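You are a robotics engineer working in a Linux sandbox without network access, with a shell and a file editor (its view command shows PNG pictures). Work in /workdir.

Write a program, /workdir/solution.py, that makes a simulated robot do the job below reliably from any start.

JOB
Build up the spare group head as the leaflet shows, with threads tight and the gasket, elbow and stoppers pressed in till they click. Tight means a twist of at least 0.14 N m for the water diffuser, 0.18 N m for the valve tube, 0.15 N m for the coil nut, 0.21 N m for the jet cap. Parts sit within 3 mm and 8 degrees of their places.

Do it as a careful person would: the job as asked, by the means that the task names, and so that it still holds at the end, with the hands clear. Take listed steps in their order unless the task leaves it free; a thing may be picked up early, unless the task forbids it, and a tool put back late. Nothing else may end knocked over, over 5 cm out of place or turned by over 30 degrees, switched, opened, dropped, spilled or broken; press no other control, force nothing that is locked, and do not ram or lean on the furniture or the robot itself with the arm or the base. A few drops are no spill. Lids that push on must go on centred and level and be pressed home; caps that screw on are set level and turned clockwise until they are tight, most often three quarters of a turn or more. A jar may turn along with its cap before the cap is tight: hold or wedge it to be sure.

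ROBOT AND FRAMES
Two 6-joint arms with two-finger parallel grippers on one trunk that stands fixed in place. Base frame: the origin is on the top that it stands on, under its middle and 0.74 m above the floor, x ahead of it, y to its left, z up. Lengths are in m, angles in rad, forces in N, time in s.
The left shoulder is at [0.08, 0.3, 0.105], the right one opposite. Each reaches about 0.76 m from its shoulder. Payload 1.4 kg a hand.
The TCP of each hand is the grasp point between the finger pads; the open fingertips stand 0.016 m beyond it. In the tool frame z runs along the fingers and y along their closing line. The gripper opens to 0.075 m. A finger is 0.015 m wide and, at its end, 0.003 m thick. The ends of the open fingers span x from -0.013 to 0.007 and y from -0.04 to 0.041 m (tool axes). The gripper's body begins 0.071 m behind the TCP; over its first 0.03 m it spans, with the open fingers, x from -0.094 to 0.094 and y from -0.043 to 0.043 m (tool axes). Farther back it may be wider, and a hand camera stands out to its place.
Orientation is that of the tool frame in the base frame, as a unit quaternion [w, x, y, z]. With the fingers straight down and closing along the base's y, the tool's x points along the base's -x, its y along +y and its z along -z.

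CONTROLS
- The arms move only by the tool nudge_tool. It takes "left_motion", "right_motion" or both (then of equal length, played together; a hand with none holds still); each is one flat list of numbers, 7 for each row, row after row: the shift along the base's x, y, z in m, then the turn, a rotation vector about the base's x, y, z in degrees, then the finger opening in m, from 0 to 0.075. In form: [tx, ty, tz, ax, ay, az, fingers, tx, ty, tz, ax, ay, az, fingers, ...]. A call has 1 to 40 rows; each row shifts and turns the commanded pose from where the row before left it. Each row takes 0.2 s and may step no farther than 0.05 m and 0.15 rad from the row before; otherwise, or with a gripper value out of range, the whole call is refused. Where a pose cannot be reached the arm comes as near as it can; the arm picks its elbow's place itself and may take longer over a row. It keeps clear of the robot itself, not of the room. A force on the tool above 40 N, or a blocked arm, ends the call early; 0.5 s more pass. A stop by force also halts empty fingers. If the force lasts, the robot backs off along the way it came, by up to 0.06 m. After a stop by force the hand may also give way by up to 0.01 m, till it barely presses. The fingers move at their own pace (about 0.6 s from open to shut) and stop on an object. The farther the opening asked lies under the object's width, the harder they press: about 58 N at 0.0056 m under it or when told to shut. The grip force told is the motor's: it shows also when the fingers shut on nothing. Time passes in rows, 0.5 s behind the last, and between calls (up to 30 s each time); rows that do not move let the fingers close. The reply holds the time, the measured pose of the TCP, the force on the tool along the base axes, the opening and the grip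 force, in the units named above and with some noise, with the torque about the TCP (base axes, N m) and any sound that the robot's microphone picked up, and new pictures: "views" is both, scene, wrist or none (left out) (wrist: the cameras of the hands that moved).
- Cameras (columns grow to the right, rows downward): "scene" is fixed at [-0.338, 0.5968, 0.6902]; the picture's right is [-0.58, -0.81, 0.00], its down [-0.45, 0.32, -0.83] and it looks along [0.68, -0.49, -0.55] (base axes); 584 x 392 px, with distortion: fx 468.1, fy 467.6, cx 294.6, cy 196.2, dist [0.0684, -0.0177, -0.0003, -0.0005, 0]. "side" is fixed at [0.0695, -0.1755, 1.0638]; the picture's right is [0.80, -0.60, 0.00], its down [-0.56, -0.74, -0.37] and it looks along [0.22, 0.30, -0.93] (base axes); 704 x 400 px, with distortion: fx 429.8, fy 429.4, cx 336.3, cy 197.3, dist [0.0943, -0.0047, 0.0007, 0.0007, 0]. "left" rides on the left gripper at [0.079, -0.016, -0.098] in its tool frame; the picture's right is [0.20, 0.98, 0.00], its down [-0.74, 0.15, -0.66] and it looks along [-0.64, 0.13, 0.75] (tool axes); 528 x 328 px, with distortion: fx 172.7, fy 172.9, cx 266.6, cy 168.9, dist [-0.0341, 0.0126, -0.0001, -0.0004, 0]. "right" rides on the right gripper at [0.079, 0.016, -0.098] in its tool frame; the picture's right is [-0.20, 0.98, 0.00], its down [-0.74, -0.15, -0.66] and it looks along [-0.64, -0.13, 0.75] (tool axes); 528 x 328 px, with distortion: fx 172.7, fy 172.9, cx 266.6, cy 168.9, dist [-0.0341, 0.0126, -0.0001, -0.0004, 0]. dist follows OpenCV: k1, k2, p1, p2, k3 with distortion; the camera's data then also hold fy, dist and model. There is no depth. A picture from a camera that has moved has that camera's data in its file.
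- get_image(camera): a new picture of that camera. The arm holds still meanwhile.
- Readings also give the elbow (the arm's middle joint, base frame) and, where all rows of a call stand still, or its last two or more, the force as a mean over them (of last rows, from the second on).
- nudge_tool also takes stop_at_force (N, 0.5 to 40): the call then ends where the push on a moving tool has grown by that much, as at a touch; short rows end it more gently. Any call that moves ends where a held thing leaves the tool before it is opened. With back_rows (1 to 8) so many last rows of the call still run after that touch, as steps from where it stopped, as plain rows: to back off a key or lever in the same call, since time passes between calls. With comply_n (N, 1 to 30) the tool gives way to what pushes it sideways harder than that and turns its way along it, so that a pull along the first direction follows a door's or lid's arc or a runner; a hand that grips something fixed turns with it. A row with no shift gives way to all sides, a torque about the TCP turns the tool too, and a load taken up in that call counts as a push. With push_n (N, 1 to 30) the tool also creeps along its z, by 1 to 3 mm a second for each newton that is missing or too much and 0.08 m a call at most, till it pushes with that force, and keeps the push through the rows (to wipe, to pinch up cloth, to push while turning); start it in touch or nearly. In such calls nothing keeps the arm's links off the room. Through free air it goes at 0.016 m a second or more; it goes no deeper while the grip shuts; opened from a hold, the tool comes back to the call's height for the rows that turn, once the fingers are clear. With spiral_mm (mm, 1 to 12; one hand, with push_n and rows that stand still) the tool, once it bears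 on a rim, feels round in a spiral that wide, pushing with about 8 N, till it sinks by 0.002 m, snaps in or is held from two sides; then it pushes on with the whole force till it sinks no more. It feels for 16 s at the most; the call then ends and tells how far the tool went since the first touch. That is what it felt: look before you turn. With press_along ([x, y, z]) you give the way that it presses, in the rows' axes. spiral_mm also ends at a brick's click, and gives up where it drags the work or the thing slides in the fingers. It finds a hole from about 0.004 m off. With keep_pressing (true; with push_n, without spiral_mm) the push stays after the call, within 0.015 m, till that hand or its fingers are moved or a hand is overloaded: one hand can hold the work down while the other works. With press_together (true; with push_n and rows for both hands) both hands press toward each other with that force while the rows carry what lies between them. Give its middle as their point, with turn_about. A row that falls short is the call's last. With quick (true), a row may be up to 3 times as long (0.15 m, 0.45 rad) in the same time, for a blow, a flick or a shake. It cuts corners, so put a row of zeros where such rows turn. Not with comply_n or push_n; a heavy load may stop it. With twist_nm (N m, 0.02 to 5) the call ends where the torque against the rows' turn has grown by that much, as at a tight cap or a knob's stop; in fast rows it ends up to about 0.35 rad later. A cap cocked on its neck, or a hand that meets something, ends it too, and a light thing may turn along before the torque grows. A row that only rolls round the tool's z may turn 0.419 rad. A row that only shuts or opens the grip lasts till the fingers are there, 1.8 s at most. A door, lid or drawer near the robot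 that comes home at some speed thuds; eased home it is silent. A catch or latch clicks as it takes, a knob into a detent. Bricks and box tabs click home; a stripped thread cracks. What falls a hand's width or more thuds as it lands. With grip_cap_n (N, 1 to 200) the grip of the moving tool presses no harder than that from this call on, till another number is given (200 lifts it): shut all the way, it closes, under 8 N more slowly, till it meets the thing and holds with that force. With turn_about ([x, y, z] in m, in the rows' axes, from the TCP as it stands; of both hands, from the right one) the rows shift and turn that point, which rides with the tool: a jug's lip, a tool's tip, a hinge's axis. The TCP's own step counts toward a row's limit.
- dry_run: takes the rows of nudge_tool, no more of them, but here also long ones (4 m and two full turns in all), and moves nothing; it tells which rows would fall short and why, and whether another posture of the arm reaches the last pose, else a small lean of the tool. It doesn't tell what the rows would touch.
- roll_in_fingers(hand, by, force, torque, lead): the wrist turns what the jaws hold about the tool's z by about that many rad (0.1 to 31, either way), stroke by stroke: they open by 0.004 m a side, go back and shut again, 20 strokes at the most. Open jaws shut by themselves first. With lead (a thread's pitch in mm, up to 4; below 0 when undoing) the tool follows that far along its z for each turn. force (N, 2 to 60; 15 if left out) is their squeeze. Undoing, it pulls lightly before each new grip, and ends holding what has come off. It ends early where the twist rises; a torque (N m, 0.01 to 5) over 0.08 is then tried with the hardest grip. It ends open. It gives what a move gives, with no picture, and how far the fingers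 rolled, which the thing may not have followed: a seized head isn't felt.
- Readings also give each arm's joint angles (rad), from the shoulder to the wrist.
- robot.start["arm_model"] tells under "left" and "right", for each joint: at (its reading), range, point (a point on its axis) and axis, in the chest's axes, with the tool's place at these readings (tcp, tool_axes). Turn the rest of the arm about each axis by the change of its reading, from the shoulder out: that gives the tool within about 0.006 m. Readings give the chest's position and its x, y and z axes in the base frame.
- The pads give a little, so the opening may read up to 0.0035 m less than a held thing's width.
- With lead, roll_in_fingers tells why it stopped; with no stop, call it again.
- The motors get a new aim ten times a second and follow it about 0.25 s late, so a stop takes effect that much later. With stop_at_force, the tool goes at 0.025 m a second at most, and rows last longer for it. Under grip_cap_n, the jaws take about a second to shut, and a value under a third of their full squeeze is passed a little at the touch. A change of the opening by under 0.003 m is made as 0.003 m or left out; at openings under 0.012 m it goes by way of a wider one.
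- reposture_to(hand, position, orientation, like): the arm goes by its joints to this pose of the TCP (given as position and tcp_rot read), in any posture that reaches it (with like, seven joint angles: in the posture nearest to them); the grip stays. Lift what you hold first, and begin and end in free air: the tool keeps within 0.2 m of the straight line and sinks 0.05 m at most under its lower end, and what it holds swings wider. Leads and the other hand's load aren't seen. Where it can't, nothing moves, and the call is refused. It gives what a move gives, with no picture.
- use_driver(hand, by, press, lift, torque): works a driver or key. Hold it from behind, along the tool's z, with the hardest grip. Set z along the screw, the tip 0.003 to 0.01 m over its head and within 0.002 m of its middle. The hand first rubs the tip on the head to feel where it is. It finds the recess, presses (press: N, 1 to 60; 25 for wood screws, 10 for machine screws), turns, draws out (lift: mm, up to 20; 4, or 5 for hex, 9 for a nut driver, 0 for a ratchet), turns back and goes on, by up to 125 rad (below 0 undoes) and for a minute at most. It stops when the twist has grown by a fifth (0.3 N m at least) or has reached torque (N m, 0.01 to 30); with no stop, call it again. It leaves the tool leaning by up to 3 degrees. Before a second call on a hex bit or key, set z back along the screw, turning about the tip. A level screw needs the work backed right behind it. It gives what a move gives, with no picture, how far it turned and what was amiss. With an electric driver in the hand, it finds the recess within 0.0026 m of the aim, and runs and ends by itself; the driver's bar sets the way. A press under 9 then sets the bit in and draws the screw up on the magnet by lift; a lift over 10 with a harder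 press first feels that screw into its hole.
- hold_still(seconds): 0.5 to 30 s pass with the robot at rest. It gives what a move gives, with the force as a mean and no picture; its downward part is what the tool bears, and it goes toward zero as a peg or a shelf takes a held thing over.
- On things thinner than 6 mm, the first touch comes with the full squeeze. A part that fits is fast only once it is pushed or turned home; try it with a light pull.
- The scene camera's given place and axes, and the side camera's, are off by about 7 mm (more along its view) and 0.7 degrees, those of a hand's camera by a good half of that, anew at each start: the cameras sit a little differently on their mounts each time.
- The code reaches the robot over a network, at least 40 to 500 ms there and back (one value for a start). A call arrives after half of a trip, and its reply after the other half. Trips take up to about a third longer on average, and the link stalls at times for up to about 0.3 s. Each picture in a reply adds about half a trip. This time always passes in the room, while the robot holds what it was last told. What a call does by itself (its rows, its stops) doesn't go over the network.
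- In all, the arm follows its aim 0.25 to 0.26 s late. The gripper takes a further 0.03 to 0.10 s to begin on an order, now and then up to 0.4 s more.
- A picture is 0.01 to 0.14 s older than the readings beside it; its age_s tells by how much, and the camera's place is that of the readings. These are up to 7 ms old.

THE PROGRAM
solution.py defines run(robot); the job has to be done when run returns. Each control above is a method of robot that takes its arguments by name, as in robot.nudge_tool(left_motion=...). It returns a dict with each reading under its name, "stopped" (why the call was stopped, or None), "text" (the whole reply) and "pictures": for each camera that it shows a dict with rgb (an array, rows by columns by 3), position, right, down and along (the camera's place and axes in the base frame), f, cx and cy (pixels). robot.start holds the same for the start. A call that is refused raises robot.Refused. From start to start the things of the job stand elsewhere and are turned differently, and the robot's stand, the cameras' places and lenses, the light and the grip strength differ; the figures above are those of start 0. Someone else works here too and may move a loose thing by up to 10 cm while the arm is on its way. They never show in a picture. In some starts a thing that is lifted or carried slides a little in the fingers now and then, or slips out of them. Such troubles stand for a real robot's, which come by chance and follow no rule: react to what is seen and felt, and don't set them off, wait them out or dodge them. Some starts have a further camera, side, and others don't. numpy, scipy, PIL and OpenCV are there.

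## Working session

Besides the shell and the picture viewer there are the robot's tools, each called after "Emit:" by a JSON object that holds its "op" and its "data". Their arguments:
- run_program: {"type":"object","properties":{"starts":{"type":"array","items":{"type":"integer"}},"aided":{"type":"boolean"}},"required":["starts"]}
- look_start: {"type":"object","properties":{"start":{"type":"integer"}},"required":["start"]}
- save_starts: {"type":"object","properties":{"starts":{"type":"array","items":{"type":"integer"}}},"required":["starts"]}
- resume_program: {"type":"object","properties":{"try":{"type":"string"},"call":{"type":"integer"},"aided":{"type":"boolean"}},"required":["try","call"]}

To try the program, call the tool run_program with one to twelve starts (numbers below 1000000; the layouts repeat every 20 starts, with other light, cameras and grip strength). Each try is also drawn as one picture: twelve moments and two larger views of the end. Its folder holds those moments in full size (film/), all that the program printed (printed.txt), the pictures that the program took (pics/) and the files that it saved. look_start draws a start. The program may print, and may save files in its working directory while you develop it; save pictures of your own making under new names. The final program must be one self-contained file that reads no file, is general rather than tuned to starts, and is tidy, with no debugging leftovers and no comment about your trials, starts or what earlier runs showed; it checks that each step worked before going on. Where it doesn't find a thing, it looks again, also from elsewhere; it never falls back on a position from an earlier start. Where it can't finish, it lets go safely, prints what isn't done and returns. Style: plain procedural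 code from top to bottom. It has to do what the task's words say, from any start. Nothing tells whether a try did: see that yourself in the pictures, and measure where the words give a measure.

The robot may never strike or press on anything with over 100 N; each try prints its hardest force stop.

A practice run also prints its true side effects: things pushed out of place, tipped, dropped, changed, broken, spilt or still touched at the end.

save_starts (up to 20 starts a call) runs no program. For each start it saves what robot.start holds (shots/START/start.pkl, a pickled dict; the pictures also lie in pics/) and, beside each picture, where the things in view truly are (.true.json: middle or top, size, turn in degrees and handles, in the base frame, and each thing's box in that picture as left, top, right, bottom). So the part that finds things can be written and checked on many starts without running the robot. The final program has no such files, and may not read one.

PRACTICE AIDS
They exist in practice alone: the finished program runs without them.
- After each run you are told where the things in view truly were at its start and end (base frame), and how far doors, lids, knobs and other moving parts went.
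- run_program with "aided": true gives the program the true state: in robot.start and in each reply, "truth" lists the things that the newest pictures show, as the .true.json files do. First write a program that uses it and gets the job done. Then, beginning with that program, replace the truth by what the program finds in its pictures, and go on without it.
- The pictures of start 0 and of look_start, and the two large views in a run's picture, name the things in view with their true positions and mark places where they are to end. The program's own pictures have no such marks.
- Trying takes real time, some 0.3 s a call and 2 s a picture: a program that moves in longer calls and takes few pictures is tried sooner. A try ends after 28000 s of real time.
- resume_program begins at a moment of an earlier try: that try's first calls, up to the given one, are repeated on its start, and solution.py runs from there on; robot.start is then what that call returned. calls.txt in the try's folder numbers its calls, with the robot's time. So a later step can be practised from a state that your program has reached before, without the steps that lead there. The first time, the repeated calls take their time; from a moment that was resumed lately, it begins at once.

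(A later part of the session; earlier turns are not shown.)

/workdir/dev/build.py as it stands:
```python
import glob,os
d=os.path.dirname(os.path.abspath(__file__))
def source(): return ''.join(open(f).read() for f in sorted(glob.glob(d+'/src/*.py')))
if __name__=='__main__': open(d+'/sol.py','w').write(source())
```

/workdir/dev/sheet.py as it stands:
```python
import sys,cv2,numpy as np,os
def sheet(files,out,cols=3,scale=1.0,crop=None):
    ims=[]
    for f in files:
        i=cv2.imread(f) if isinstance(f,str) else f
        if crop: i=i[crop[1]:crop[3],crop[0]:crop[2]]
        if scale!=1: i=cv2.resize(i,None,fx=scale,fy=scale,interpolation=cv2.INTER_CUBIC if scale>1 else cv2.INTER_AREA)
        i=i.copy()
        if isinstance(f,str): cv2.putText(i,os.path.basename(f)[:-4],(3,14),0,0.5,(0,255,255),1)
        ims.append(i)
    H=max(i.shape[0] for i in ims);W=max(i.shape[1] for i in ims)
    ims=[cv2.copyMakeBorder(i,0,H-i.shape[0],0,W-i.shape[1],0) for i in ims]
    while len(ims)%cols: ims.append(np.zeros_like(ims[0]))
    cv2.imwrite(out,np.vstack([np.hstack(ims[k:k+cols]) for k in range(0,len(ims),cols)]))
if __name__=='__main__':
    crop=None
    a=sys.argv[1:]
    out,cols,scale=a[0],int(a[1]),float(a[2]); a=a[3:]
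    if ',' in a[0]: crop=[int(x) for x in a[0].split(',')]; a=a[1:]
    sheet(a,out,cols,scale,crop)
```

```bash
cd /workdir; sed -n 1,300p dev/src/g_handling.py
```

```text
# ---------------------------------------------------------------- planning a carry

TOPPLE = 112


def lies(part):
    return abs(part.pose[2, 2]) < 0.7


def upturned(part):
    return part.pose[2, 2] <= -0.7


def is_thin(part):
    return height_of(part.name) < 4


def leans_for(part):
    """The angles between the fingers and the part's axis that are worth trying."""
    if upturned(part):
        return [side * lean for side in (1, -1) for lean in (140, 146, 152)]
    if lies(part):
        return [side * lean for side in (1, -1) for lean in (45, 50, 55, 60, 65, 70, 80, 90, 100)]
    return [0, 5, 10, 15, 20, 25, 30, 35, 40, -10, -20]


def grips(part, lean, lift):
    """The tool's poses, in the part's frame, in which it may hold the part."""
    how, headings = part.how, np.arange(0, 360, 10)
    if lies(part):
        headings = bearing(part.pose[2, :2]) + np.array([0, 180])
    elif how.turn == 180:
        headings = np.add.outer([90, 270], span(30, 15)).ravel()
    elif how.turn:
        headings = np.arange(0, 360, how.turn) + 90
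    return np.array([posture([0, 0, how.hold], heading, lean) @ at(0, aside, how.depth - TIP - lift)
                     for heading in headings for aside in {how.aside, -how.aside}])


def pick_strain(hand, part, poses):
    return strain(hand, poses, min(75, part.how.width + 9), 30)


def place_strain(hand, part, poses, rise):
    return strain(hand, at(z=4) @ poses, part.how.width + 5, rise)


def pick_costs(hand, part):
    """For each lean of the tool, the grips with which the hand can take the part, and their costs."""
    choices = []
    for lean in leans_for(part):
        for lift in (0, 1.5, 3, 4.5):
            holds = grips(part, lean, lift)
            cost = pick_strain(hand, part, part.pose @ holds) + 2 * lift
            if part.how.keyed:
                cost += np.abs([wrap(yaw_of(hold) - 90, part.how.turn) for hold in holds]) / 4
            usable = np.flatnonzero(np.isfinite(cost)) if part.how.keyed else np.argsort(cost)[:1]
            choices += [(cost[index], holds[index]) for index in usable if np.isfinite(cost[index])]
            if np.isfinite(cost.min()):
                break
    return sorted(choices, key=lambda choice: choice[0])


def tipped_under(name, tilt, hold):
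    """A part's pose on a level top, tipped by this angle and spun so that the grip is above it."""
    return resting(name, tilt) @ at(yaw=-bearing(hold[:2, 2]))


def plan_carry(part, targets, rise, onward=0):
    """The least awkward way to take the part to one of the targets, coming down on it from this height.
    An upturned part is tipped only so far that it falls on its side there."""
    best = SimpleNamespace(cost=np.inf)
    for hand in job.hands:
        map_room(hand, part)
        for pick, hold in pick_costs(hand, part):
            if pick < best.cost:
                ends = targets @ inv(on_its_side(part.name)) @ tipped_under(part.name, TOPPLE, hold) if upturned(part) else targets
                cost = pick + place_strain(hand, part, ends @ hold, rise) + onward
                if cost.min() < best.cost:
                    best = SimpleNamespace(cost=cost.min(), hand=hand, hold=hold, target=ends[cost.argmin()])
    return best


def seats(part):
    """The poses in which the fingers may leave the part on the head."""
    how = part.how
    return np.array([body_pose("head") @ how.seat @ at(z=how.drop, yaw=yaw) for yaw in range(0, 1 if how.keyed else 360, 10)])


def approach_of(how):
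    """From how high above the place where it is let go a part is brought down on the head."""
    return how.entry - how.seat[2, 3] - how.drop + 3


def resting_places(part, level):
    """Poses on the bare table, well clear of everything, for a part that rests at the origin in the level pose."""
    map_room(job.hands[0], part)
    places = grid(np.arange(150, 420, 25), np.arange(-300, 301, 25), [0])
    room = cv2.distanceTransform(((job.heights[0] == 0) & job.bare).astype("u1"), cv2.DIST_L2, 3) * CELL
    places = places[nearest(room, cells(places)) > girth_of(part.name) + 18]
    return np.array([at(*place, yaw) @ level for place in places for yaw in range(0, 360, 20)]).reshape(-1, 4, 4)


def plan_relay(part):
    """A carry to a place on the table from which the part can then be fitted."""
    middle = middle_of(part)
    level = on_its_side(part.name) if upturned(part) else at(-middle[0], -middle[1], -support(middle)) @ part.pose
    later, poses = SimpleNamespace(how=part.how, pose=level), resting_places(part, level)
    onward = np.full(len(poses), np.inf)
    for hand, lean in itertools.product(job.hands if len(poses) else [], leans_for(later)):
        map_room(hand, part)
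        for hold in grips(later, lean, 3 if is_thin(part) else 1.5)[:None if lies(later) or part.how.keyed else 1]:
            fitting = place_strain(hand, part, seats(part) @ hold, approach_of(part.how) + 8).min()
            if fitting < np.inf:
                onward = np.minimum(onward, fitting + pick_strain(hand, part, poses @ hold))
    plan = plan_carry(part, poses[onward < np.inf], 30, onward[onward < np.inf]) if np.isfinite(onward).any() else None
    if plan is None or plan.cost == np.inf:
        raise Trouble("neither arm can bring the %s to the head" % part.name)
    return plan


# ---------------------------------------------------------------- picking up and putting down

def refit(view, part, guess):
    """Fits a resting part in a close picture; it may have shifted and turned."""
    view.blockers = loose(part)
    found = polish([view], part.name, guess, 4)
    if found.match < 0.35:
        farther = polish([view], part.name, guess, 10)
        found = farther if farther.match > found.match + 0.15 else found
    found.turn = np.degrees(untwist(found.pose @ inv(guess))[5])
    found.pose = at(*found.pose[:3, 3], found.turn) @ frame(guess[:3, :3], 0)
    return found


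def sight_part(view, part):
    """Fits a resting part at the height at which the same picture shows the tray or the head."""
    body = max(BODIES, key=lambda body: in_sight(view, body))
    view.blockers = loose(part)
    shift = observe(view, body) if in_sight(view, body) > 0.1 else None
    place = part.pose[:3, 3]
    return refit(view, part, part.pose if shift is None else at(*moved(shift, place) - place) @ part.pose)


def vote_yaw(view, part, pose):
    """Adds this picture's say on how a keyed part is turned to that of the earlier ones. Returns the correction."""
    yaws, shifts = span(12, 1), [at(*shift) for shift in grid(span(1, 0.5), span(1, 0.5))]
    for index, yaw in enumerate(yaws):
        turned = pose @ at(yaw=yaw)
        total, count = scores([view], SHAPES[part.name], turned, turned @ shifts, 1)
        part.votes[index] += (total - count / 10).max()
    best = yaws[part.votes.argmax()]
    part.votes = np.roll(part.votes, -best)
    return at(yaw=best)


def tips_over_foot(part, tool, width):
    """How far the fingertips are above the part's lowest point."""
    tips = [[x, side * width / 2, z] for x, z in ((0, TIP), (7, 10), (-7, 7.4)) for side in (1, -1)]
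    return moved(tool, tips)[:, 2].min() - min(moved(part.pose, rim_points(solid))[:, 2].min() for solid in SHAPES[part.name])


def feel_top(hand, part, hold):
    """Stands the open fingertips on the top beside a low part, which tells its true height, and centres them on it."""
    for again in range(3):
        if again:
            settle(hand, raised(part.pose @ hold, 5), 0.7, 3)
        lower(hand, raised(part.pose @ hold, -12), 4, 7.5)
        view = look(hand)
        part.pose = raised(part.pose, tips_over_foot(part, view.tool, view.width))
        found = refit(view, part, part.pose)
        DEBUG(view, part, found, "feel")  #dev
        part.pose = found.pose if found.match > 0.2 else part.pose
        if norm((part.pose @ hold - view.tool)[:2, 3]) < 1.5 + again / 2:
            break


def holds_part(hand, part):
    return part.how.width - 5 < opening(hand) < part.how.width * 1.16 + 2


def pick_up(hand, part, hold):
    """Takes the part. Returns False without touching it if it lies otherwise than the grip was planned for."""
    how = part.how
    travel(hand, raised(part.pose @ hold, 32), min(75, how.width + 12))
    note_sag(hand)
    view = look(hand, raised(part.pose @ hold, 32), pace=8)
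    found = sight_part(view, part)
    DEBUG(view, part, found, "pick")  #dev
    trusted, part.seen_closely = part.seen_closely, False
    if found.match < 0.2 and not trusted:
        part.pose = None
        raise Trouble("the %s is not where it was" % part.name)
    shifted = norm(found.pose[:3, 3] - part.pose[:3, 3])
    part.pose = found.pose if found.match > 0.1 else part.pose
    if found.match > 0.2 and (abs(found.turn) > 15 or shifted > 9):
        return False
    if how.keyed:
        part.votes = np.zeros(25)
        part.pose = part.pose @ vote_yaw(view, part, part.pose)
    goal = raised(part.pose @ hold, -part.deeper)
    settle(hand, raised(goal, 12), 0.7, 3)
    on_peg = is_thin(part) and part.pose[2, 3] > support(middle_of(part)) + 6
    if tips_over_foot(part, goal, how.width) < 4 and not on_peg and (is_thin(part) or tilt_of(part.pose) > 45):
        feel_top(hand, part, hold)
    else:
        move(hand, goal, pace=5)
        settle(hand, goal, 0.7, 3)
    view = look(hand, width=0, rest=8, grip_cap_n=how.squeeze)
    note("  gripped", job.robot.n, round(opening(hand), 1), job.reply[hand.name + "_grasp_force"], (where(hand)[:3, 3] - goal[:3, 3]).round(1))  #dev
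    if not holds_part(hand, part):
        part.deeper = min(part.deeper + 1.5, 3) * on_peg
        raise Trouble("the fingers missed the %s" % part.name)
    guess = view.tool @ at(0, (inv(hold) - inv(view.tool) @ part.pose)[1, 3], 0) @ inv(view.tool) @ part.pose
    if how.keyed:
        guess = guess @ vote_yaw(view, part, guess)
    held = carry_twist(inv(guess) @ frame(view.tool[:3, :3], guess[:3, 3]))
    found = fit([view], SHAPES[part.name], guess, held @ spread(0.8, 0.2, 0.3, 0.2, 0.5, (4 if how.turn == 60 else 0.5)) @ held.T)
    DEBUG(view, part, found, "low")  #dev
    hand.held, part.grip, part.pose, part.handled = part, inv(view.tool) @ found.pose, None, True
    part.askew = False
    see_load(hand, look(hand, raised(where(hand), 32), pace=10))
    return True


def see_load(hand, view):
    """Checks that the part is still in the fingers, and follows it if it sits otherwise in them than believed."""
    part = hand.held
    shape, pose = SHAPES[part.name], view.tool @ part.grip
    if not holds_part(hand, part):
        raise Trouble("the %s has slipped out" % part.name)
    ahead = at(yaw=yaw_of(view.tool))[:3, 0]
    shifts = [way * ahead for way in np.r_[0, -1.5:3.6:0.5]] + [[0, 0, -slide] for slide in np.arange(2, 12, 0.5)]
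    total, count = scores([view], shape, pose, [at(*shift) @ pose for shift in shifts])
    merits = total / (count + 10)
    DEBUG(view, part, SimpleNamespace(pose=pose, match=merits[0], count=count[0]), "held %s:%.2f" % (np.round([np.dot(shifts[merits.argmax()], ahead), shifts[merits.argmax()][2]], 1), merits.max()))  #dev
    if merits.max() > max(0.25, merits[0] + 0.1):
        part.grip = inv(view.tool) @ at(*shifts[merits.argmax()]) @ pose
    if part.how.keyed:
        part.grip = part.grip @ vote_yaw(view, part, view.tool @ part.grip)


def see_tilt(hand, view):
    """Checks that a ring has not tipped in the fingers."""
    part = hand.held
    middle, tilts = at(*moved(part.grip, [0, 0, part.how.hold])), span(35, 7)
    holds = [middle @ twist([0, 0, 0, 0, np.radians(tilt), 0]) @ inv(middle) @ part.grip for tilt in tilts]
    view.blockers = [([solid for solid in built() if solid.radius < 11], body_pose("head"))]
    merits = [fit([view], SHAPES[part.name], view.tool @ hold, spread(1, 1, 1, 1, 1, 0.01)).match for hold in holds]
    note("  tilts", np.round(merits, 2), true_local(part.name))  #dev
    if abs(tilts[np.argmax(merits)]) > 10 and max(merits) > merits[len(tilts) // 2] + 0.1:
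        part.grip, part.askew = holds[np.argmax(merits)], True
        raise Trouble("the %s has tipped in the fingers" % part.name)


def release(hand):
    """Takes the strain off and opens the fingers."""
    part = hand.held
    relax(hand)
    part.pose, hand.held = where(hand) @ part.grip, None
    part.last = middle_of(part)
    play(hand, [], min(75, opening(hand) + 8), rest=3)
    note("  open", job.robot.n, true_local(part.name))  #dev


def put_down(hand, pose):
    part = hand.held
    see_load(hand, new_view(hand, travel(hand, raised(pose, 32) @ inv(part.grip), rest=2, views="wrist")))
    settle(hand, raised(pose, 12) @ inv(part.grip), 1, 3)
    lower(hand, raised(pose, -5) @ inv(part.grip))
    release(hand)
    part.pose = at(*part.pose[:2, 3] - pose[:2, 3]) @ pose if tilt_of(pose) < 30 else None
    move(hand, raised(where(hand), 35), pace=10)


def set_aside(hand):
    """Puts the held part down on the table, upright if the arm can manage that."""
    part, hold = hand.held, inv(hand.held.grip)
    for tilt in (0, 90, TOPPLE, 180):
        poses = resting_places(part, tipped_under(part.name, tilt, hold))
        map_room(hand, part)
        cost = place_strain(hand, part, poses @ hold, 30) + norm(poses[:, :3, 3] - where(hand)[:3, 3], axis=1) / 50
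        if np.isfinite(cost).any():
            return put_down(hand, poses[cost.argmin()])
    raise Trouble("there is no place to put the %s down" % part.name)


# ---------------------------------------------------------------- fitting

WIGGLES = [5.5, 7.5, 9, 10.5, 12, 13.5, 15]


def line_up(hand, seat):
    """Brings the held part over its seat, which is given in the head's frame. Returns the tool's goal on the seat."""
    part, rise = hand.held, approach_of(hand.held.how)
    goal = body_pose("head") @ seat @ inv(part.grip)
    travel(hand, raised(goal, rise + 14))
    for height in (rise + 14, rise + 1):
```

```bash
cd /workdir; sed -n 301,600p dev/src/g_handling.py; cat dev/src/h_job.py
```

```text
        note_sag(hand)
        view = look(hand, raised(goal, height), pace=8)
        see_load(hand, view)
        view.blockers = [(SHAPES[part.name], view.tool @ part.grip)] + loose()
        goal = sight_head(view) @ seat @ inv(part.grip)
    settle(hand, raised(goal, rise), 0.5)
    note("  over", job.robot.n, true_local(part.name))  #dev
    return goal


def push(hand, goal, most, lowest=-7):
    """Bears down until something clicks, the force is this great or the tool this low. Tells whether it clicked."""
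    clicks = job.clicks
    for _ in range(25):
        sink(hand, goal, 5)
        note("  push", job.robot.n, (where(hand)[:3, 3] - goal[:3, 3]).round(1), force(hand), true_local(job.current.name))  #dev
        if job.clicks > clicks or force(hand)[2] > most or height_over(hand, goal) < lowest:
            break
    return job.clicks > clicks


def work_down(hand, goal):
    """Lowers the held part lightly, circling ever wider wherever it is held up. Returns the goal beneath it."""
    part, spot, heights = hand.held, goal, [np.inf]
    how, stage, most_lag = part.how, *((2.5, 4) if is_thin(part) else (4, 5))
    while len(heights) <= len(WIGGLES):
        lower(hand, raised(spot, 0 if how.press else -3), stage, most_lag)
        height, beneath = height_over(hand, goal), at(*(where(hand) - goal)[:2, 3]) @ goal
        note("  held up", job.robot.n, (where(hand)[:3, 3] - goal[:3, 3]).round(1), "lag %.1f" % lag(hand)[2], true_local(part.name))  #dev
        if not holds_part(hand, part):
            raise Trouble("the %s has slipped out" % part.name)
        caught = how.snug and len(heights) > 1 and height < min(heights[1], how.entry - how.seat[2, 3] + 0.5) - 1.2
        if caught or height < how.slack + part.deeper:
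            return beneath
        spot = beneath if 1 < heights[-1] - height < np.inf else spot
        heights = [height] if height < heights[0] - 3 else heights + [height]
        wiggle(hand, WIGGLES[min(len(heights), len(WIGGLES)) - 1])
    raise Trouble("the %s does not go on" % part.name)


def insert(hand, seat):
    """Brings the held part on its seat, pushes it home if it is a tight fit, and lets it go."""
    part, clicks = hand.held, job.clicks
    goal = work_down(hand, line_up(hand, seat))
    if part.how.snug or part.how.press == 0 and job.clicks == clicks:
        push(hand, goal, *((24, 1) if part.how.snug else (30, -7)))
    if is_thin(part):
        see_tilt(hand, look(hand))
    part.placed, part.clicked, part.turned = True, job.clicks > clicks, 0
    release(hand)


def on_seat(views, part):
    """How well the pictures show the part on its seat, and at which height above it they show it best."""
    shape, seat = SHAPES[part.name], body_pose("head") @ part.how.seat
    seat = seat @ at(yaw=yaw_of(inv(seat) @ part.pose))
    rises, shifts, merits = np.arange(-2, part.how.entry - part.how.seat[2, 3] + 3), grid([-1, 0, 1], [-1, 0, 1]), []
    for view in views:
        view.blockers = [(built(), body_pose("head"))]
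    for rise in rises:
        total, count = scores(views, shape, raised(seat, rise), [at(*shift, rise) @ seat for shift in shifts])
        merits.append((total / (count + 10) - 0.03 * norm(shifts, axis=1)).max())
    best, seated = np.argmax(merits), np.max(np.array(merits)[rises < part.how.drop + 4])
    [DEBUG(view, part, SimpleNamespace(pose=raised(seat, rises[best]), match=merits[best], count=0), "insp %d" % rises[best]) for view in views[-2:]]  #dev
    note("  inspect", np.round(merits[:14], 2), true_local(part.name))  #dev
    return SimpleNamespace(seated=seated, match=merits[best], pose=raised(seat, rises[best]))


def inspect(part, views):
    """Checks that a part that was let go sits on its seat, with more pictures if these leave a doubt."""
    place = moved(body_pose("head") @ part.how.seat, [0, 0, height_of(part.name) / 2])
    for view in views:
        view.blockers = [(SHAPES[part.name], body_pose("head") @ part.how.seat)] + loose(part)
        view.camera = inv(sight_head(view) @ inv(body_pose("head"))) @ view.camera
    found = on_seat(views, part)
    if found.seated > 0.2 and found.match < found.seated + 0.1:
        return
    more = look_around([place], (-60, 60))
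    for view in more:
        view.camera = inv(sight_head(view) @ inv(body_pose("head"))) @ view.camera
    found = on_seat(views + more, part)
    elsewhere = candidates(views + more, part, place, 130) if found.match < 0.2 else []
    note("  elsewhere", [(one.pose[:3, 3].round(), round(one.merit, 2)) for one in elsewhere[:2]])  #dev
    if elsewhere and elsewhere[0].merit > SURE:
        part.placed, part.pose, part.last = False, None, elsewhere[0].pose[:3, 3]
        raise Trouble("the %s has fallen off" % part.name)
    if found.match > max(0.25, found.seated + 0.1):
        part.placed, part.pose = False, found.pose
        raise Trouble("the %s sits too high" % part.name)


def sweep(hand, part, width):
    """How far the hand can turn a part on the head clockwise in one stroke, and the pose to begin in."""
    best, how = SimpleNamespace(worth=0, stroke=0), part.how
    map_room(hand, part)
    for lean in (0, 10, 20, 30):
        poses = np.array([at(*part.pose[:3, 3]) @ posture([0, 0, how.hold], -heading, lean) @ at(z=how.depth - TIP)
                          for heading in range(0, 360, 5)])
        roll = np.degrees(solve_arm(hand, poses)[:, 5])
        free = np.isfinite(strain(hand, at(z=3) @ poses, width, 0)) & (np.abs(roll) < 110)
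        for first in np.flatnonzero(free):
            stroke = 5 * (np.roll(free, -first).argmin() - 1)
            if stroke - 2 * lean > best.worth:
                best = SimpleNamespace(worth=stroke - 2 * lean, stroke=stroke, start=poses[first])
        if best.stroke >= 60:
            break
    return best


def room_to_turn(hand, part, width):
    plan = sweep(hand, part, width)
    if plan.stroke < 15:
        raise Trouble("there is no room to turn the %s" % part.name)
    return plan


def turning(hand, place, angles, lead=0):
    """The commands that turn the tool clockwise about an upright axis, sinking by the lead for each degree."""
    read_true = read_pose(hand) @ inv(where(hand))
    pivot = moved(read_true, place) - offset(hand)[:3]
    return [at(*pivot - [0, 0, lead * angle]) @ frame(rotation(-np.radians(angle) * read_true[:3, 2]), 0) @ at(*-pivot) @ hand.aim
            for angle in angles]


def tighten(hand, place, aim):
    """Turns on in small steps as long as the part resists, up to this torque. Returns the most that it withstood."""
    felt = [0]
    for count in range(14):
        felt.append(play(hand, turning(hand, place, [2]), rest=1)[hand.name + "_wrist_torque"][2])
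        if min(felt[-2:]) > aim or count > 4 and max(felt[-2:]) < 0.17:
            break
    note("  tighten", np.round(felt, 2), true_local(job.current.name), true_local("solenoid coil") + true_local("valve tube") if job.current.name == "coil nut" else "")  #dev
    return np.minimum(felt[:-1], felt[1:]).max()


def stroke(hand, part, angle):
    """Grips the part and turns it by this angle, slowly near the thread's end. Tells whether it has come tight."""
    how, heading = part.how, yaw_of(where(hand))
    play(hand, [], 0, rest=5, grip_cap_n=200)
    if not holds_part(hand, part):
        part.misses += 1
        raise Trouble("the fingers missed the %s" % part.name)
    fast = np.clip(how.thread - 130 - part.turned, 0, angle) // 20 * 20
    poses = turning(hand, part.pose[:3, 3], [*np.arange(20, fast + 1, 20), *np.arange(fast + 4, angle + 1, 4)],
                    how.drop / how.thread)
    reply = play(hand, [raised(pose, -1.5 * (part.turned < 300)) for pose in poses], twist_nm=0.17)
    note("  stroke", job.robot.n, hand.name, round(part.turned), angle, (where(hand)[:3, 3] - part.pose[:3, 3]).round(1), round(opening(hand), 1), job.reply[hand.name + "_wrist_torque"], true_local(part.name), true_local("solenoid coil") if part.name == "coil nut" else "")  #dev
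    tight = reply["stopped"] and tighten(hand, part.pose[:3, 3], how.torque + how.spare) > how.torque + 0.14
    part.turned += max(20, (heading - yaw_of(where(hand)) + 60) % 360 - 60)
    if reply["stopped"]:
        relax(hand)
    play(hand, [], how.width + 12, rest=2)
    return tight


def hover(part, rise, width):
    """Brings the open hand that has most room to turn over a part on the head. Returns it, and the seat as it sees it."""
    seat = body_pose("head") @ part.how.seat
    part.pose = raised(seat, rise)
    hand = max(job.hands, key=lambda hand: sweep(hand, part, width).worth - norm(where(hand)[:3, 3] - seat[:3, 3]) / 10)
    above = max(25, part.how.entry - part.how.seat[2, 3] - rise + 8)
    view = new_view(hand, travel(hand, raised(room_to_turn(hand, part, width).start, above), width, rest=2, views="wrist"))
    view.blockers = [(SHAPES[part.name], part.pose)] + loose(part)
    seat = sight_head(view) @ part.how.seat
    part.pose = raised(seat, rise)
    settle(hand, raised(room_to_turn(hand, part, width).start, 12), 1, 2)
    return hand, seat


def centre(part):
    """Shuts the fingers on a ring and its seat, which is just as wide, from two sides, so that it drops over the boss."""
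    width = part.how.width + 16
    hand, seat = hover(part, 0, width)
    plan, pivot = room_to_turn(hand, part, width), at(*seat[:3, 3])
    for angle in (0, 90) if plan.stroke >= 90 else (0, plan.stroke) * 2:
        goal = pivot @ at(yaw=-angle) @ inv(pivot) @ plan.start
        move(hand, raised(goal, 1), pace=30, roll=15)
        settle(hand, goal, 1, 3)
        play(hand, [], 0, rest=6, grip_cap_n=25)
        note("  centre", job.robot.n, angle, round(opening(hand), 1), true_local(part.name))  #dev
        play(hand, [], width, rest=3)
    note("  centred", true_local(part.name))  #dev
    return hand


def screw(part):
    """Turns a part that sits on its thread clockwise, stroke by stroke, until it is tight. Returns the hand."""
    how, width, lead = part.how, part.how.width + 12, part.how.drop / part.how.thread
    last, stalls = max(how.thread, part.turned) + 600, 0
    hand, seat = hover(part, max(0, how.drop - lead * part.turned), width)
    while part.turned < last:
        part.pose = raised(seat, max(0, how.drop - lead * part.turned))
        plan = room_to_turn(hand, part, width)
        move(hand, raised(plan.start, 1), pace=44, roll=22)
        settle(hand, plan.start, 1, 3)
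        stalls = stalls + 1 if stroke(hand, part, plan.stroke) else 0
        if stalls > (0 if part.turned > how.thread - 100 else 2):
            note("  tight after", round(part.turned))  #dev
            return hand
    raise Trouble("the %s did not come tight" % part.name)


def press(part):
    """Pushes a part that lies on its seat home with the fingertips, from up to three sides. Returns the hand."""
    how, choices, tried = part.how, [], []
    top = how.seat @ at(z=height_of(part.name))
    for hand, lean in itertools.product(job.hands, (0, 10, 20, 30)):
        map_room(hand, part)
        poses = np.array([top @ posture([0, 0, 0], heading, lean) @ at(z=-TIP) for heading in range(0, 360, 10)])
        cost = strain(hand, at(z=12) @ body_pose("head") @ poses, how.press, 20) + 2 * parked(hand) + lean / 3
        choices += [(one, hand, pose) for one, pose in zip(cost, poses) if one < np.inf]
    for _, hand, pose in sorted(choices, key=lambda choice: choice[0]):
        if all(abs(wrap(yaw_of(pose) - heading, 180)) > 50 for heading in tried):
            tried.append(yaw_of(pose))
            view = new_view(hand, travel(hand, raised(body_pose("head") @ pose, 30), max(how.press, 40), rest=2, views="wrist"))
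            view.blockers = [(SHAPES[part.name], part.pose)] + loose(part)
            goal = sight_head(view) @ pose
            play(hand, [], how.press, rest=3)
            settle(hand, raised(goal, 14))
            part.clicked = push(hand, goal, 33)
            move(hand, raised(where(hand), 15), pace=10)
            if part.clicked:
                return hand
    raise Trouble("the %s did not click" % part.name)


# ---------------------------------------------------------------- the job

def fetch(part):
    """Finds the part and takes it with a hand that can fit it, by way of the table if need be."""
    for _ in range(6):
        if part.pose is None:
            look_for(part)
        part.last = middle_of(part)
        plan = None if upturned(part) else plan_carry(part, seats(part), approach_of(part.how) + 8)
        direct = plan is not None and plan.cost < 45
        if not direct:
            plan = plan_relay(part)
        note(" plan", job.robot.n, plan.hand.name, "cost %.1f lean %.0f" % (plan.cost, 180 - tilt_of(plan.hold)), "direct" if direct else plan.target[:3, 3])  #dev
        if pick_up(plan.hand, part, plan.hold):
            if direct:
                return plan.hand, inv(body_pose("head")) @ plan.target
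            put_down(plan.hand, plan.target)
    raise Trouble("the %s could not be fetched" % part.name)


def add_to_head(part):
    """Makes a fitted part a piece of the head's shape."""
    how = part.how
    for solid in SHAPES[part.name]:
        points = moved(how.seat, rim_points(solid))
        low, high = points.min(0), points.max(0)
        if how.keyed:
            job.added.append(box(low[0], high[0], low[1], high[1], low[2], high[2], "", solid.hole))
        else:
            edges = solid.edges.replace("b", "") if solid.corners is None else ""
            job.added.append(disc(solid.radius, low[2], high[2], edges, solid.hole, *how.seat[:2, 3]))
    job.parts = [other for other in job.parts if other is not part]


def back_off(hand, part):
    """Stops pushing, opens the fingers unless they hold the part, and lifts the hand."""
    for _ in range(3):
        try:
            move(hand, where(hand), pace=6, rest=4)
            if hand.held is not None and opening(hand) < part.how.width - 5:
                part.last, hand.held = where(hand)[:3, 3], None
            if hand.held is None:
                play(hand, [], min(75, max(opening(hand), part.how.width) + 8), rest=3)
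            now = where(hand)
            goals = [at(*now[:3, 3] + [0, 0, rise], yaw) @ frame(now[:3, :3], 0) for rise in (25, 12, 0) for yaw in (0, 8, -8)]
            return move(hand, goals[np.argmax(np.minimum(reach_margin(hand, goals), 0.5))], pace=10)
        except (Trouble, job.robot.Refused):
            continue


def back_off_both(part):
    for hand in job.hands:
        if not parked(hand) or hand.held is not None:
            back_off(hand, part)


def recover(part):
    """Gets the hands clear after a step that went wrong, and notes whether the part has been lost."""
    back_off_both(part)
    if part.misses > 1:
        part.misses, part.placed, part.pose = 0, False, None
    if job.head_lost:
        job.head_lost = False
        find_again("head")


def fit_part(part):
    """One step of the leaflet. After a mishap it goes on from wherever the part then is."""
    how, hand, seat, refused = part.how, None, None, 0
    for attempt in range(8):
        try:
            if attempt:
                recover(part)
            if hand is not None and hand.held is not None and (seat is None or refused > 1 or part.askew):
                set_aside(hand)
            if part.placed and attempt and not part.clicked:
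                inspect(part, [])
            if not part.placed:
                if hand is None or hand.held is None:
                    hand, seat, refused = None, None, 0
                    hand, seat = fetch(part)
                refused += 1
                insert(hand, seat)
                if not how.torque and how.press is None:
                    inspect(part, [look(hand, raised(where(hand), 30), pace=10)])
            if how.torque:
                hand = screw(part)
            elif how.press is not None and not part.clicked:
                hand = press(part)
            return add_to_head(part)
        except (Trouble, job.robot.Refused) as trouble:
            note("TROUBLE", job.robot.n, trouble, true_local(part.name))  #dev
            hand = next((one for one in job.hands if one.held is not None), hand)
            reason = trouble
    back_off_both(part)
    raise Trouble(reason)


def start_job(robot):
    job.robot, job.reply, job.clicks, job.added, job.head_lost = robot, dict(robot.start), 0, [], False
    start_calibration()
    job.hands = [new_hand("left", 0), new_hand("right", 1)]
    job.parts = [SimpleNamespace(name=how.name, how=how, pose=None, last=MIDDLE, seen_closely=False, handled=False,
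                                 deeper=0, askew=False, placed=False, turned=0, misses=0, clicked=False)
                 for how in LEAFLET]


def finish():
    """Puts down what a hand still holds and takes both hands away from the work."""
    for hand in job.hands:
        if hand.held is not None:
            set_aside(hand)
    for hand in job.hands:
        park(hand)


def run(robot):
    start_job(robot)
    try:
        survey()
        for part in list(job.parts):
            STEP(part)  #dev
            fit_part(part)
            DONE(part)  #dev
        print("The group head is built up.")
    except (Trouble, robot.Refused) as trouble:
        print("Stopped because %s. Not fitted: %s." % (trouble, ", ".join(part.name for part in job.parts)))
    try:
        finish()
    except (Trouble, robot.Refused) as trouble:
        print("The hands could not be put away: %s." % trouble)
```

```bash
cd /workdir; cat dev/tools.py; cat dev/s.sh; cat dev/t29.py; cat dev/both.sh
```

```text
import sys,os,pickle,json,glob,copy
sys.path.insert(0,'/workdir/dev')
import build
for _f in sorted(glob.glob('/workdir/dev/src/*.py')): exec(compile(open(_f).read(),_f,'exec'),globals())
from sheet import sheet
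np.set_printoptions(precision=2,suppress=True,linewidth=170)
def load(fn):
    out=[];f=open(fn,'rb')
    while True:
        try: out.append(pickle.load(f))
        except EOFError: return out
def offline(start):
    start_job(SimpleNamespace(start=start));del job.robot;job.left,job.right=job.hands
def view_of(r,h):
    job.reply={**job.reply,**r};return new_view(getattr(job,h),r)
def draw(view,items,scale=3,crop=None,rot=True,label=''):
    im=np.clip(view.image[...,::-1],0,255).astype('u1');x0=y0=0
    if crop is not None:
        x0,y0,x1,y1=[int(v) for v in crop];x0,y0=int(np.clip(x0,-300,528)),int(np.clip(y0,-300,328));x1,y1=x0+int(crop[2]-crop[0]),y0+int(crop[3]-crop[1])
        im=cv2.copyMakeBorder(im,400,400,400,400,0)[y0+400:y1+400,x0+400:x1+400]
    im=cv2.resize(im,None,fx=scale,fy=scale,interpolation=cv2.INTER_CUBIC)
    for k,it in enumerate(items):
        if isinstance(it,tuple):
            uv=project(view,moved(it[1],outline(view,it[0],it[1],2.5)[:,:3]));uv=uv[nearest(view.free,uv)]
        else: uv=it
        for u in uv:
            if np.abs(u).max()<2500: cv2.circle(im,tuple((((u-[x0,y0]+.5)*scale-.5)*16).astype(int)),12,[(255,0,255),(0,0,255),(0,255,255),(255,255,0)][k%4],-1,cv2.LINE_AA,4)
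    if rot: im=cv2.rotate(im,cv2.ROTATE_180)
    if label: cv2.putText(im,label,(2,12),0,.45,(0,255,255),1)
    return im
def around(view,items,point,half=30,size=240,label=''):
    u=project(view,np.array(point,float));return draw(view,items,size/(2*half),(u[0]-half,u[1]-half,u[0]+half,u[1]+half),label=label)
class Logged:
    """Passes calls to the robot and keeps them in log.pkl."""
    def __init__(s,robot,first=0): s.r=robot;s.n=first;s.Refused=robot.Refused;s.start=robot.start;s.put('start',{},robot.start)
    def put(s,name,kw,r):
        r={**r,'pictures':{k:v for k,v in r.get('pictures',{}).items() if name!='start' or k in('left','right')}}
        with open('log.pkl','ab') as f: pickle.dump((s.n,name,kw,r),f)
    def __getattr__(s,name):
        def call(**kw):
            snap(s.n);r=getattr(s.r,name)(**kw);s.n+=1;s.put(name,kw,r)
            t=extra_text(r);job.truths=(getattr(job,'truths',[])+[r['truth']])[-1:] if r.get('truth') else getattr(job,'truths',[])
            if t: note(f'  #{s.n} {name}:',t)
            return r
        return call
def extra_text(r): return ' | '.join(l for l in r['text'].split('\n') if not l.startswith(('clock','left_','right_','chest','left joints','right joints','truth','stops so far')))
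def note(*a):
    if not hasattr(job,'robot'): return print(*a)
    with open('notes.txt','a') as f: print(*a,file=f)
def checkpoint(name):
    d={k:v for k,v in vars(job).items() if k not in('robot','views')};d['reply']={k:v for k,v in job.reply.items() if k!='pictures'}
    pickle.dump((job.robot.n,d),open(f'cp_{name}.pkl','wb'));note('CHECKPOINT',name,'call',job.robot.n)
def restore(robot,path):
    n,d=pickle.load(open('/workdir/runs/'+path,'rb'));vars(job).update(d);job.robot=Logged(robot,n);job.reply={**job.reply,**robot.start}
def truth(name,r=None):
    t=(r or job.reply).get('truth');t=t.get('things',t) if isinstance(t,dict) else t
    return [x for x in t or [] if x['name']==name]
def show(hand,tag=''):
    W=where(hand);e=untwist(read_pose(hand)@inv(hand.aim))[3:]
    note(f'#{job.robot.n}',tag,hand.name[0],W[:3,3].round(1),'lag',(read_pose(hand)[:3,3]-hand.aim[:3,3]).round(1),np.degrees(e).round(1),'F',force(hand),'M',job.reply[hand.name+'_wrist_torque'],'w',round(opening(hand),1),job.reply[hand.name+'_grasp_force'])
def save(im,name): cv2.imwrite(name+'.png',im)
DBG=[]
def DEBUG(view,part,found,tag):
    t=truth(part.name);P=found.pose;c=moved(P,[0,0,max(s.high for s in SHAPES[part.name])/2])
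    if t: t=min(t,key=lambda t:norm(1000*np.array(t['centre'])-c))
    note(f'  {tag} m{found.match:.2f} n{found.count:.0f}',*(['err',(c-1000*np.array(t['centre'])).round(1),'yaw %.0f tilt %.1f/%d'%(wrap(yaw_of(P)-t['yaw']),tilt_of(P),t['tilt'])] if t else []))
    half=max(s.radius for s in SHAPES[part.name])*1.5+18
    DBG.append(around(view,[(SHAPES[part.name],P)],c,half,260,f'{job.robot.n} {tag} {found.match:.2f}'))
def true_local(name,r=None):
    H=truth('spare group head',r) or [job.true_head];job.true_head=H=H[0];H=at(1000*H['centre'][0],1000*H['centre'][1],0,H['yaw'])
    return ' '.join('<%.1f %.1f z%d-%d y%d t%d>'%(*moved(inv(H),1000*np.array(t['centre']))[:2],*np.round(1000*np.array(t['foot_top_z'])),round(wrap(t['yaw']-yaw_of(H))),t['tilt']) for t in truth(name,r))
def true_parts(things):
    out=[]
    for t in things:
        if t['name'] in SHAPES:
            P=at(1000*t['centre'][0],1000*t['centre'][1],1000*t['foot_top_z'][0],t['yaw'])
            P=P@at(y={'solenoid coil':5,'drain elbow':-6.5}.get(t['name'],0));out.append(SimpleNamespace(name=t['name'],pose=P))
    return out
def part_named(name,k=0): return [p for p in job.parts if p.name==name][k]

def snap(n):
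    d={k:v for k,v in vars(job).items() if k not in('robot','views','heights','ground','bare','truths')};d['reply']={k:v for k,v in job.reply.items() if k!='pictures'}
    with open('snaps.pkl','ab') as f: pickle.dump((n,d),f)
    if hasattr(job,'bare') and not os.path.exists('ground.pkl'): pickle.dump((job.ground,job.bare),open('ground.pkl','wb'))
def survey_log(k):
    """Start, views and true things of a logged survey."""
    log=load((glob.glob('/workdir/runs/03[12]_start%d/log.pkl'%k))[0]);start=log[0][3];offline(start);views=[];T={}
    for n,nm,kw,r in log:
        job.reply={**job.reply,**r}
        for h in('left','right'):
            if h in r['pictures']: views.append(new_view(getattr(job,h),r))
        t=r.get('truth') or [];t=t.get('things',t) if isinstance(t,dict) else t
        for x in t: T[x['name'],tuple(np.round(x['centre'],2))]=x
    return views,list(T.values())
def VERBOSE(*a): pass
def true_head(T):
    H=[t for t in T if t['name']=='spare group head'][0];return at(1000*H['centre'][0],1000*H['centre'][1],0,H['yaw'])
def calibrated(k):
    views,T=survey_log(k);job.state,job.doubt,job.left.tint,job.right.tint=pickle.load(open(f'/tmp/cal/{k}.pkl','rb'))
    for v in views: aim_view(v)
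    return views,T
def local_truth(views,T):
    """True parts, moved into the estimated world by a shift per tray that fits best."""
    parts=true_parts(T);G=body_pose('head')@inv(true_head(T))
    for side in(1,-1):
        own=[p for p in parts if side*(p.pose[1,3]-body_pose('head')[1,3])>0];sh=grid(span(20,1.5),span(20,1.5));tot=0
        for p in own:
            p.pose=G@p.pose
            if p.name in('water diffuser','valve seal','blue gasket','coil nut','coil washer','copper ring'):
                tot=tot+scores(best_views(views,p.pose[:3,3]),SHAPES[p.name],p.pose,[at(*s)@p.pose for s in sh],4)[0]
        for p in own: p.pose=at(*sh[tot.argmax()])@p.pose
    return parts

def FOUND(part,found):
    if hasattr(job,'robot'): note('  found',part.name,middle_of(part).round(),'tilt %.0f merit %.2f'%(tilt_of(part.pose),found.merit))
def OBSERVED(view,body,found,change,chi):
    note('   obs',body,'m%.2f n%d'%(found.match,found.count),np.r_[change[:3],np.degrees(change[3:])].round(1),'chi %.0f'%chi)
import time,traceback
def STEP(p): job.current=p;note('STEP',p.name,job.robot.n,'clock',job.reply['clock'],time.strftime('%H:%M:%S'))
def DONE(p): note('DONE',p.name,true_local(p.name));flush(8,p.name)
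def flush(cols=8,name='end'):
    snap(job.robot.n)
    if DBG: sheet(DBG,'dbg_%03d_%s.png'%(job.robot.n,name.replace(' ','_')),min(cols,len(DBG)))
    DBG.clear()
def my_start(): return int(os.getcwd().split('start')[-1])
def dev_run(robot):
    try: run(Logged(robot))
    except Exception: note('FAILED',traceback.format_exc()[-1200:]);raise
    finally: flush();note('END',job.robot.n,job.reply['clock'],[p.name for p in job.parts])
def resume(robot,run,n):
    """State just before call n+1 of that run (e.g. '034_start3')."""
    run='/workdir/runs/'+run;d=dict(load(run+'/snaps.pkl'))[n];vars(job).update(d)
    job.ground,job.bare=pickle.load(open(run+'/ground.pkl','rb'));job.left,job.right=job.hands
    for p in job.parts: p.how=min([h for h in LEAFLET if h.name==p.name],key=lambda h:abs(h.seat[1,3]-p.how.seat[1,3]))
    for p in job.parts: p.askew=getattr(p,'askew',False);p.misses=getattr(p,'misses',0)
    for s in job.added: s.frame=getattr(s,'frame',None)
    for h in job.hands: h.aim,h.width=vars(h).pop('last_aim',h.aim),vars(h).pop('last_width',h.width)
    if robot: job.robot=Logged(robot,n);job.reply={**job.reply,**robot.start}
def dev_resume(robot,run,n,count=99):
    resume(robot,run,n)
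    try:
        for p in list(job.parts)[:count]: STEP(p);fit_part(p);DONE(p)
        finish()
    except Exception: note('FAILED',traceback.format_exc()[-1200:])
    finally: flush();note('END',job.robot.n,job.reply['clock'],[p.name for p in job.parts])
_LOGS={}
def view_at(run,n,hand=None):
    """The picture of call n with the job's state just after it."""
    d='/workdir/runs/'+run
    if run not in _LOGS: _LOGS.clear();_LOGS[run]=({e[0]:e[3] for e in load(d+'/log.pkl')},dict(load(d+'/snaps.pkl')))
    log,snaps=_LOGS[run];vars(job).update(snaps[n]);job.left,job.right=job.hands;job.reply={**job.reply,**log[n]}
    for s in job.added: s.frame=getattr(s,'frame',None)
    return new_view(getattr(job,hand or list(log[n]['pictures'])[0]),log[n])
def surveyed(k):
    """The survey's views and job state of layout k, as t29 left them."""
    views,T=survey_log(k);d=pickle.load(open(f'/tmp/cal/j{k}.pkl','rb'));hands=job.hands
    for h,g in zip(hands,d['hands']): h.tint=g.tint
    for key in('state','doubt','ground','bare'): setattr(job,key,d[key])
    for p,q in zip(job.parts,d['parts']): p.pose=q.pose
    for v in views: aim_view(v)
    return prepare(views),T
#!/bin/bash
# short notes of runs: dev/s.sh 033 [starts]
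r=$1; shift; cd /workdir/runs
for d in $(if [ $# = 0 ]; then ls -d ${r}_*; else for k in "$@"; do echo ${r}_start$k; done; fi); do echo "== $d"; grep -E "^(STEP|TROUBLE|FAILED|DONE|  tight after| plan|[A-Za-z.]*(Error|Trouble|Refused))|heard|left the tool" $d/notes.txt | cut -c1-${W:-150}; done
# offline: survey from logs, detection errors and plan feasibility
import sys; sys.path.insert(0,'/workdir/dev')
import tools
from tools import *
import time
for k in map(int,sys.argv[1:]):
    views,T=survey_log(k);t0=time.process_time()
    for h in job.hands:
        own=[v for v in views if v.hand is h];calibrate_mount(h,own[1:6])
        for v in own: aim_view(v)
        learn_tint(h,own[1:])
    for v in views: aim_view(v)
    find_bodies(views,BODIES,1000);map_ground(views);prepare(views)
    M={};tools.FOUND=lambda p,f:M.__setitem__(id(p),f.merit)
    for names in BY_SIZE: find_parts(views,[p for p in job.parts if p.name in names])
    t1=time.process_time();TP=local_truth(views,T);out=[]
    pickle.dump({k:v for k,v in vars(job).items() if k!='reply'},open(f'/tmp/cal/j{k}.pkl','wb'))
    for p in job.parts:
        if p.pose is None: out.append(p.name+' NONE');continue
        tp=min([q for q in TP if q.name==p.name],key=lambda q:norm(q.pose[:2,3]-p.pose[:2,3]));d=norm(middle_of(p)[:2]-tp.pose[:2,3])
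        y=abs(wrap(yaw_of(p.pose)-yaw_of(tp.pose),period_of(p.name) or 1))
        if (d>5 or y>8 or M[id(p)]<.5 or lies(p)) and p.name!='red stopper': out.append('%s m%.2f d%.0f y%.0f t%.0f'%(p.name,M[id(p)],d,y,tilt_of(p.pose)))
    print(k,'t%.0f'%(t1-t0),out,flush=True);out=[]
    for p in list(job.parts):
        s=p.name.split()[1][:4]+':'
        if p.pose is not None:
            pl=plan_carry(p,seats(p),approach_of(p.how)+8)
            if pl.cost<45: s+='%s%.0f/%.0f'%(pl.hand.name[0],pl.cost,180-tilt_of(pl.hold))
            else:
                try: pl=plan_relay(p);s+='RELAY%s%s'%(pl.hand.name[0],pl.target[:2,3].round())
                except Trouble: s+='NONE'
        if p.how.torque:
            p.pose=body_pose('head')@p.how.seat;s+='(%d)'%max(sweep(h,p,p.how.width+12).stroke for h in job.hands)
        out.append(s);add_to_head(p)
    print('   t%.0f'%(time.process_time()-t1),*out,flush=True)
#!/bin/bash
export OMP_NUM_THREADS=1; cd /workdir; python dev/$1 0 1 2 3 4 5 6 7 8 9 > /tmp/o1 2>&1 & python dev/$1 10 11 12 13 14 15 16 17 18 19 > /tmp/o2 2>&1; wait; cat /tmp/o1 /tmp/o2
```

Emit:
{"op": "resume_program", "data": {"try": "038_start0", "call": 220, "aided": true}}

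```text
start 0: the program ran to its end; ended at 512 s after 103 calls; force stops 0; side effects: none; picture: runs/040_start0/film.png
truly, at the start (base frame, m): spare group head middle [0.276, 0.053, 0.028], turned -164.0 degrees; shower cup middle [0.253, 0.437, 0.016], turned -90.0 degrees; valve seal middle [0.243, 0.36, 0.02], turned -90.0 degrees; valve plunger middle [0.298, 0.504, 0.014], turned 43.0 degrees; solenoid coil middle [0.354, 0.325, 0.024], turned -90.0 degrees; coil washer middle [0.246, -0.117, 0.019], turned -90.0 degrees; flow jet middle [0.286, -0.18, 0.017], turned 25.0 degrees; jet strainer middle [0.315, -0.344, 0.011], turned 28.0 degrees; copper ring middle [0.356, -0.18, 0.019], turned -90.0 degrees; water diffuser middle [0.246, 0.303, 0.012], turned -90.0 degrees; blue gasket middle [0.343, 0.433, 0.01], turned -90.0 degrees; valve tube middle [0.301, 0.3, 0.041], turned -90.0 degrees; coil nut middle [0.301, -0.117, 0.011], turned -90.0 degrees; drain elbow middle [0.358, -0.117, 0.017], turned -90.0 degrees; jet cap middle [0.365, -0.236, 0.019], turned 144.0 degrees; red stopper middle [0.272, -0.241, 0.016], turned -131.0 degrees
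truly, at the end (base frame, m): spare group head middle [0.276, 0.053, 0.028], turned -164.0 degrees; shower cup middle [0.345, 0.073, 0.05], turned -165.0 degrees; valve seal middle [0.243, 0.36, 0.02], turned -90.0 degrees; valve plunger middle [0.298, 0.504, 0.014], turned 43.0 degrees; solenoid coil middle [0.354, 0.325, 0.024], turned -90.0 degrees; coil washer middle [0.246, -0.117, 0.019], turned -90.0 degrees; jet strainer middle [0.215, 0.036, 0.059], turned 123.0 degrees; copper ring middle [0.352, -0.026, 0.001], turned -127.0 degrees; blue gasket middle [0.345, 0.073, 0.046], turned -119.0 degrees; valve tube middle [0.301, 0.3, 0.041], turned -90.0 degrees; coil nut middle [0.301, -0.117, 0.011], turned -90.0 degrees; drain elbow middle [0.358, -0.117, 0.017], turned -90.0 degrees; jet cap middle [0.365, -0.236, 0.019], turned 144.0 degrees; red stopper middle [0.272, -0.241, 0.016], turned -132.0 degrees; red stopper middle [0.25, -0.343, 0.01], turned -20.0 degrees; parts tray middle [0.301, -0.195, 0.01], turned -90.0 degrees
```

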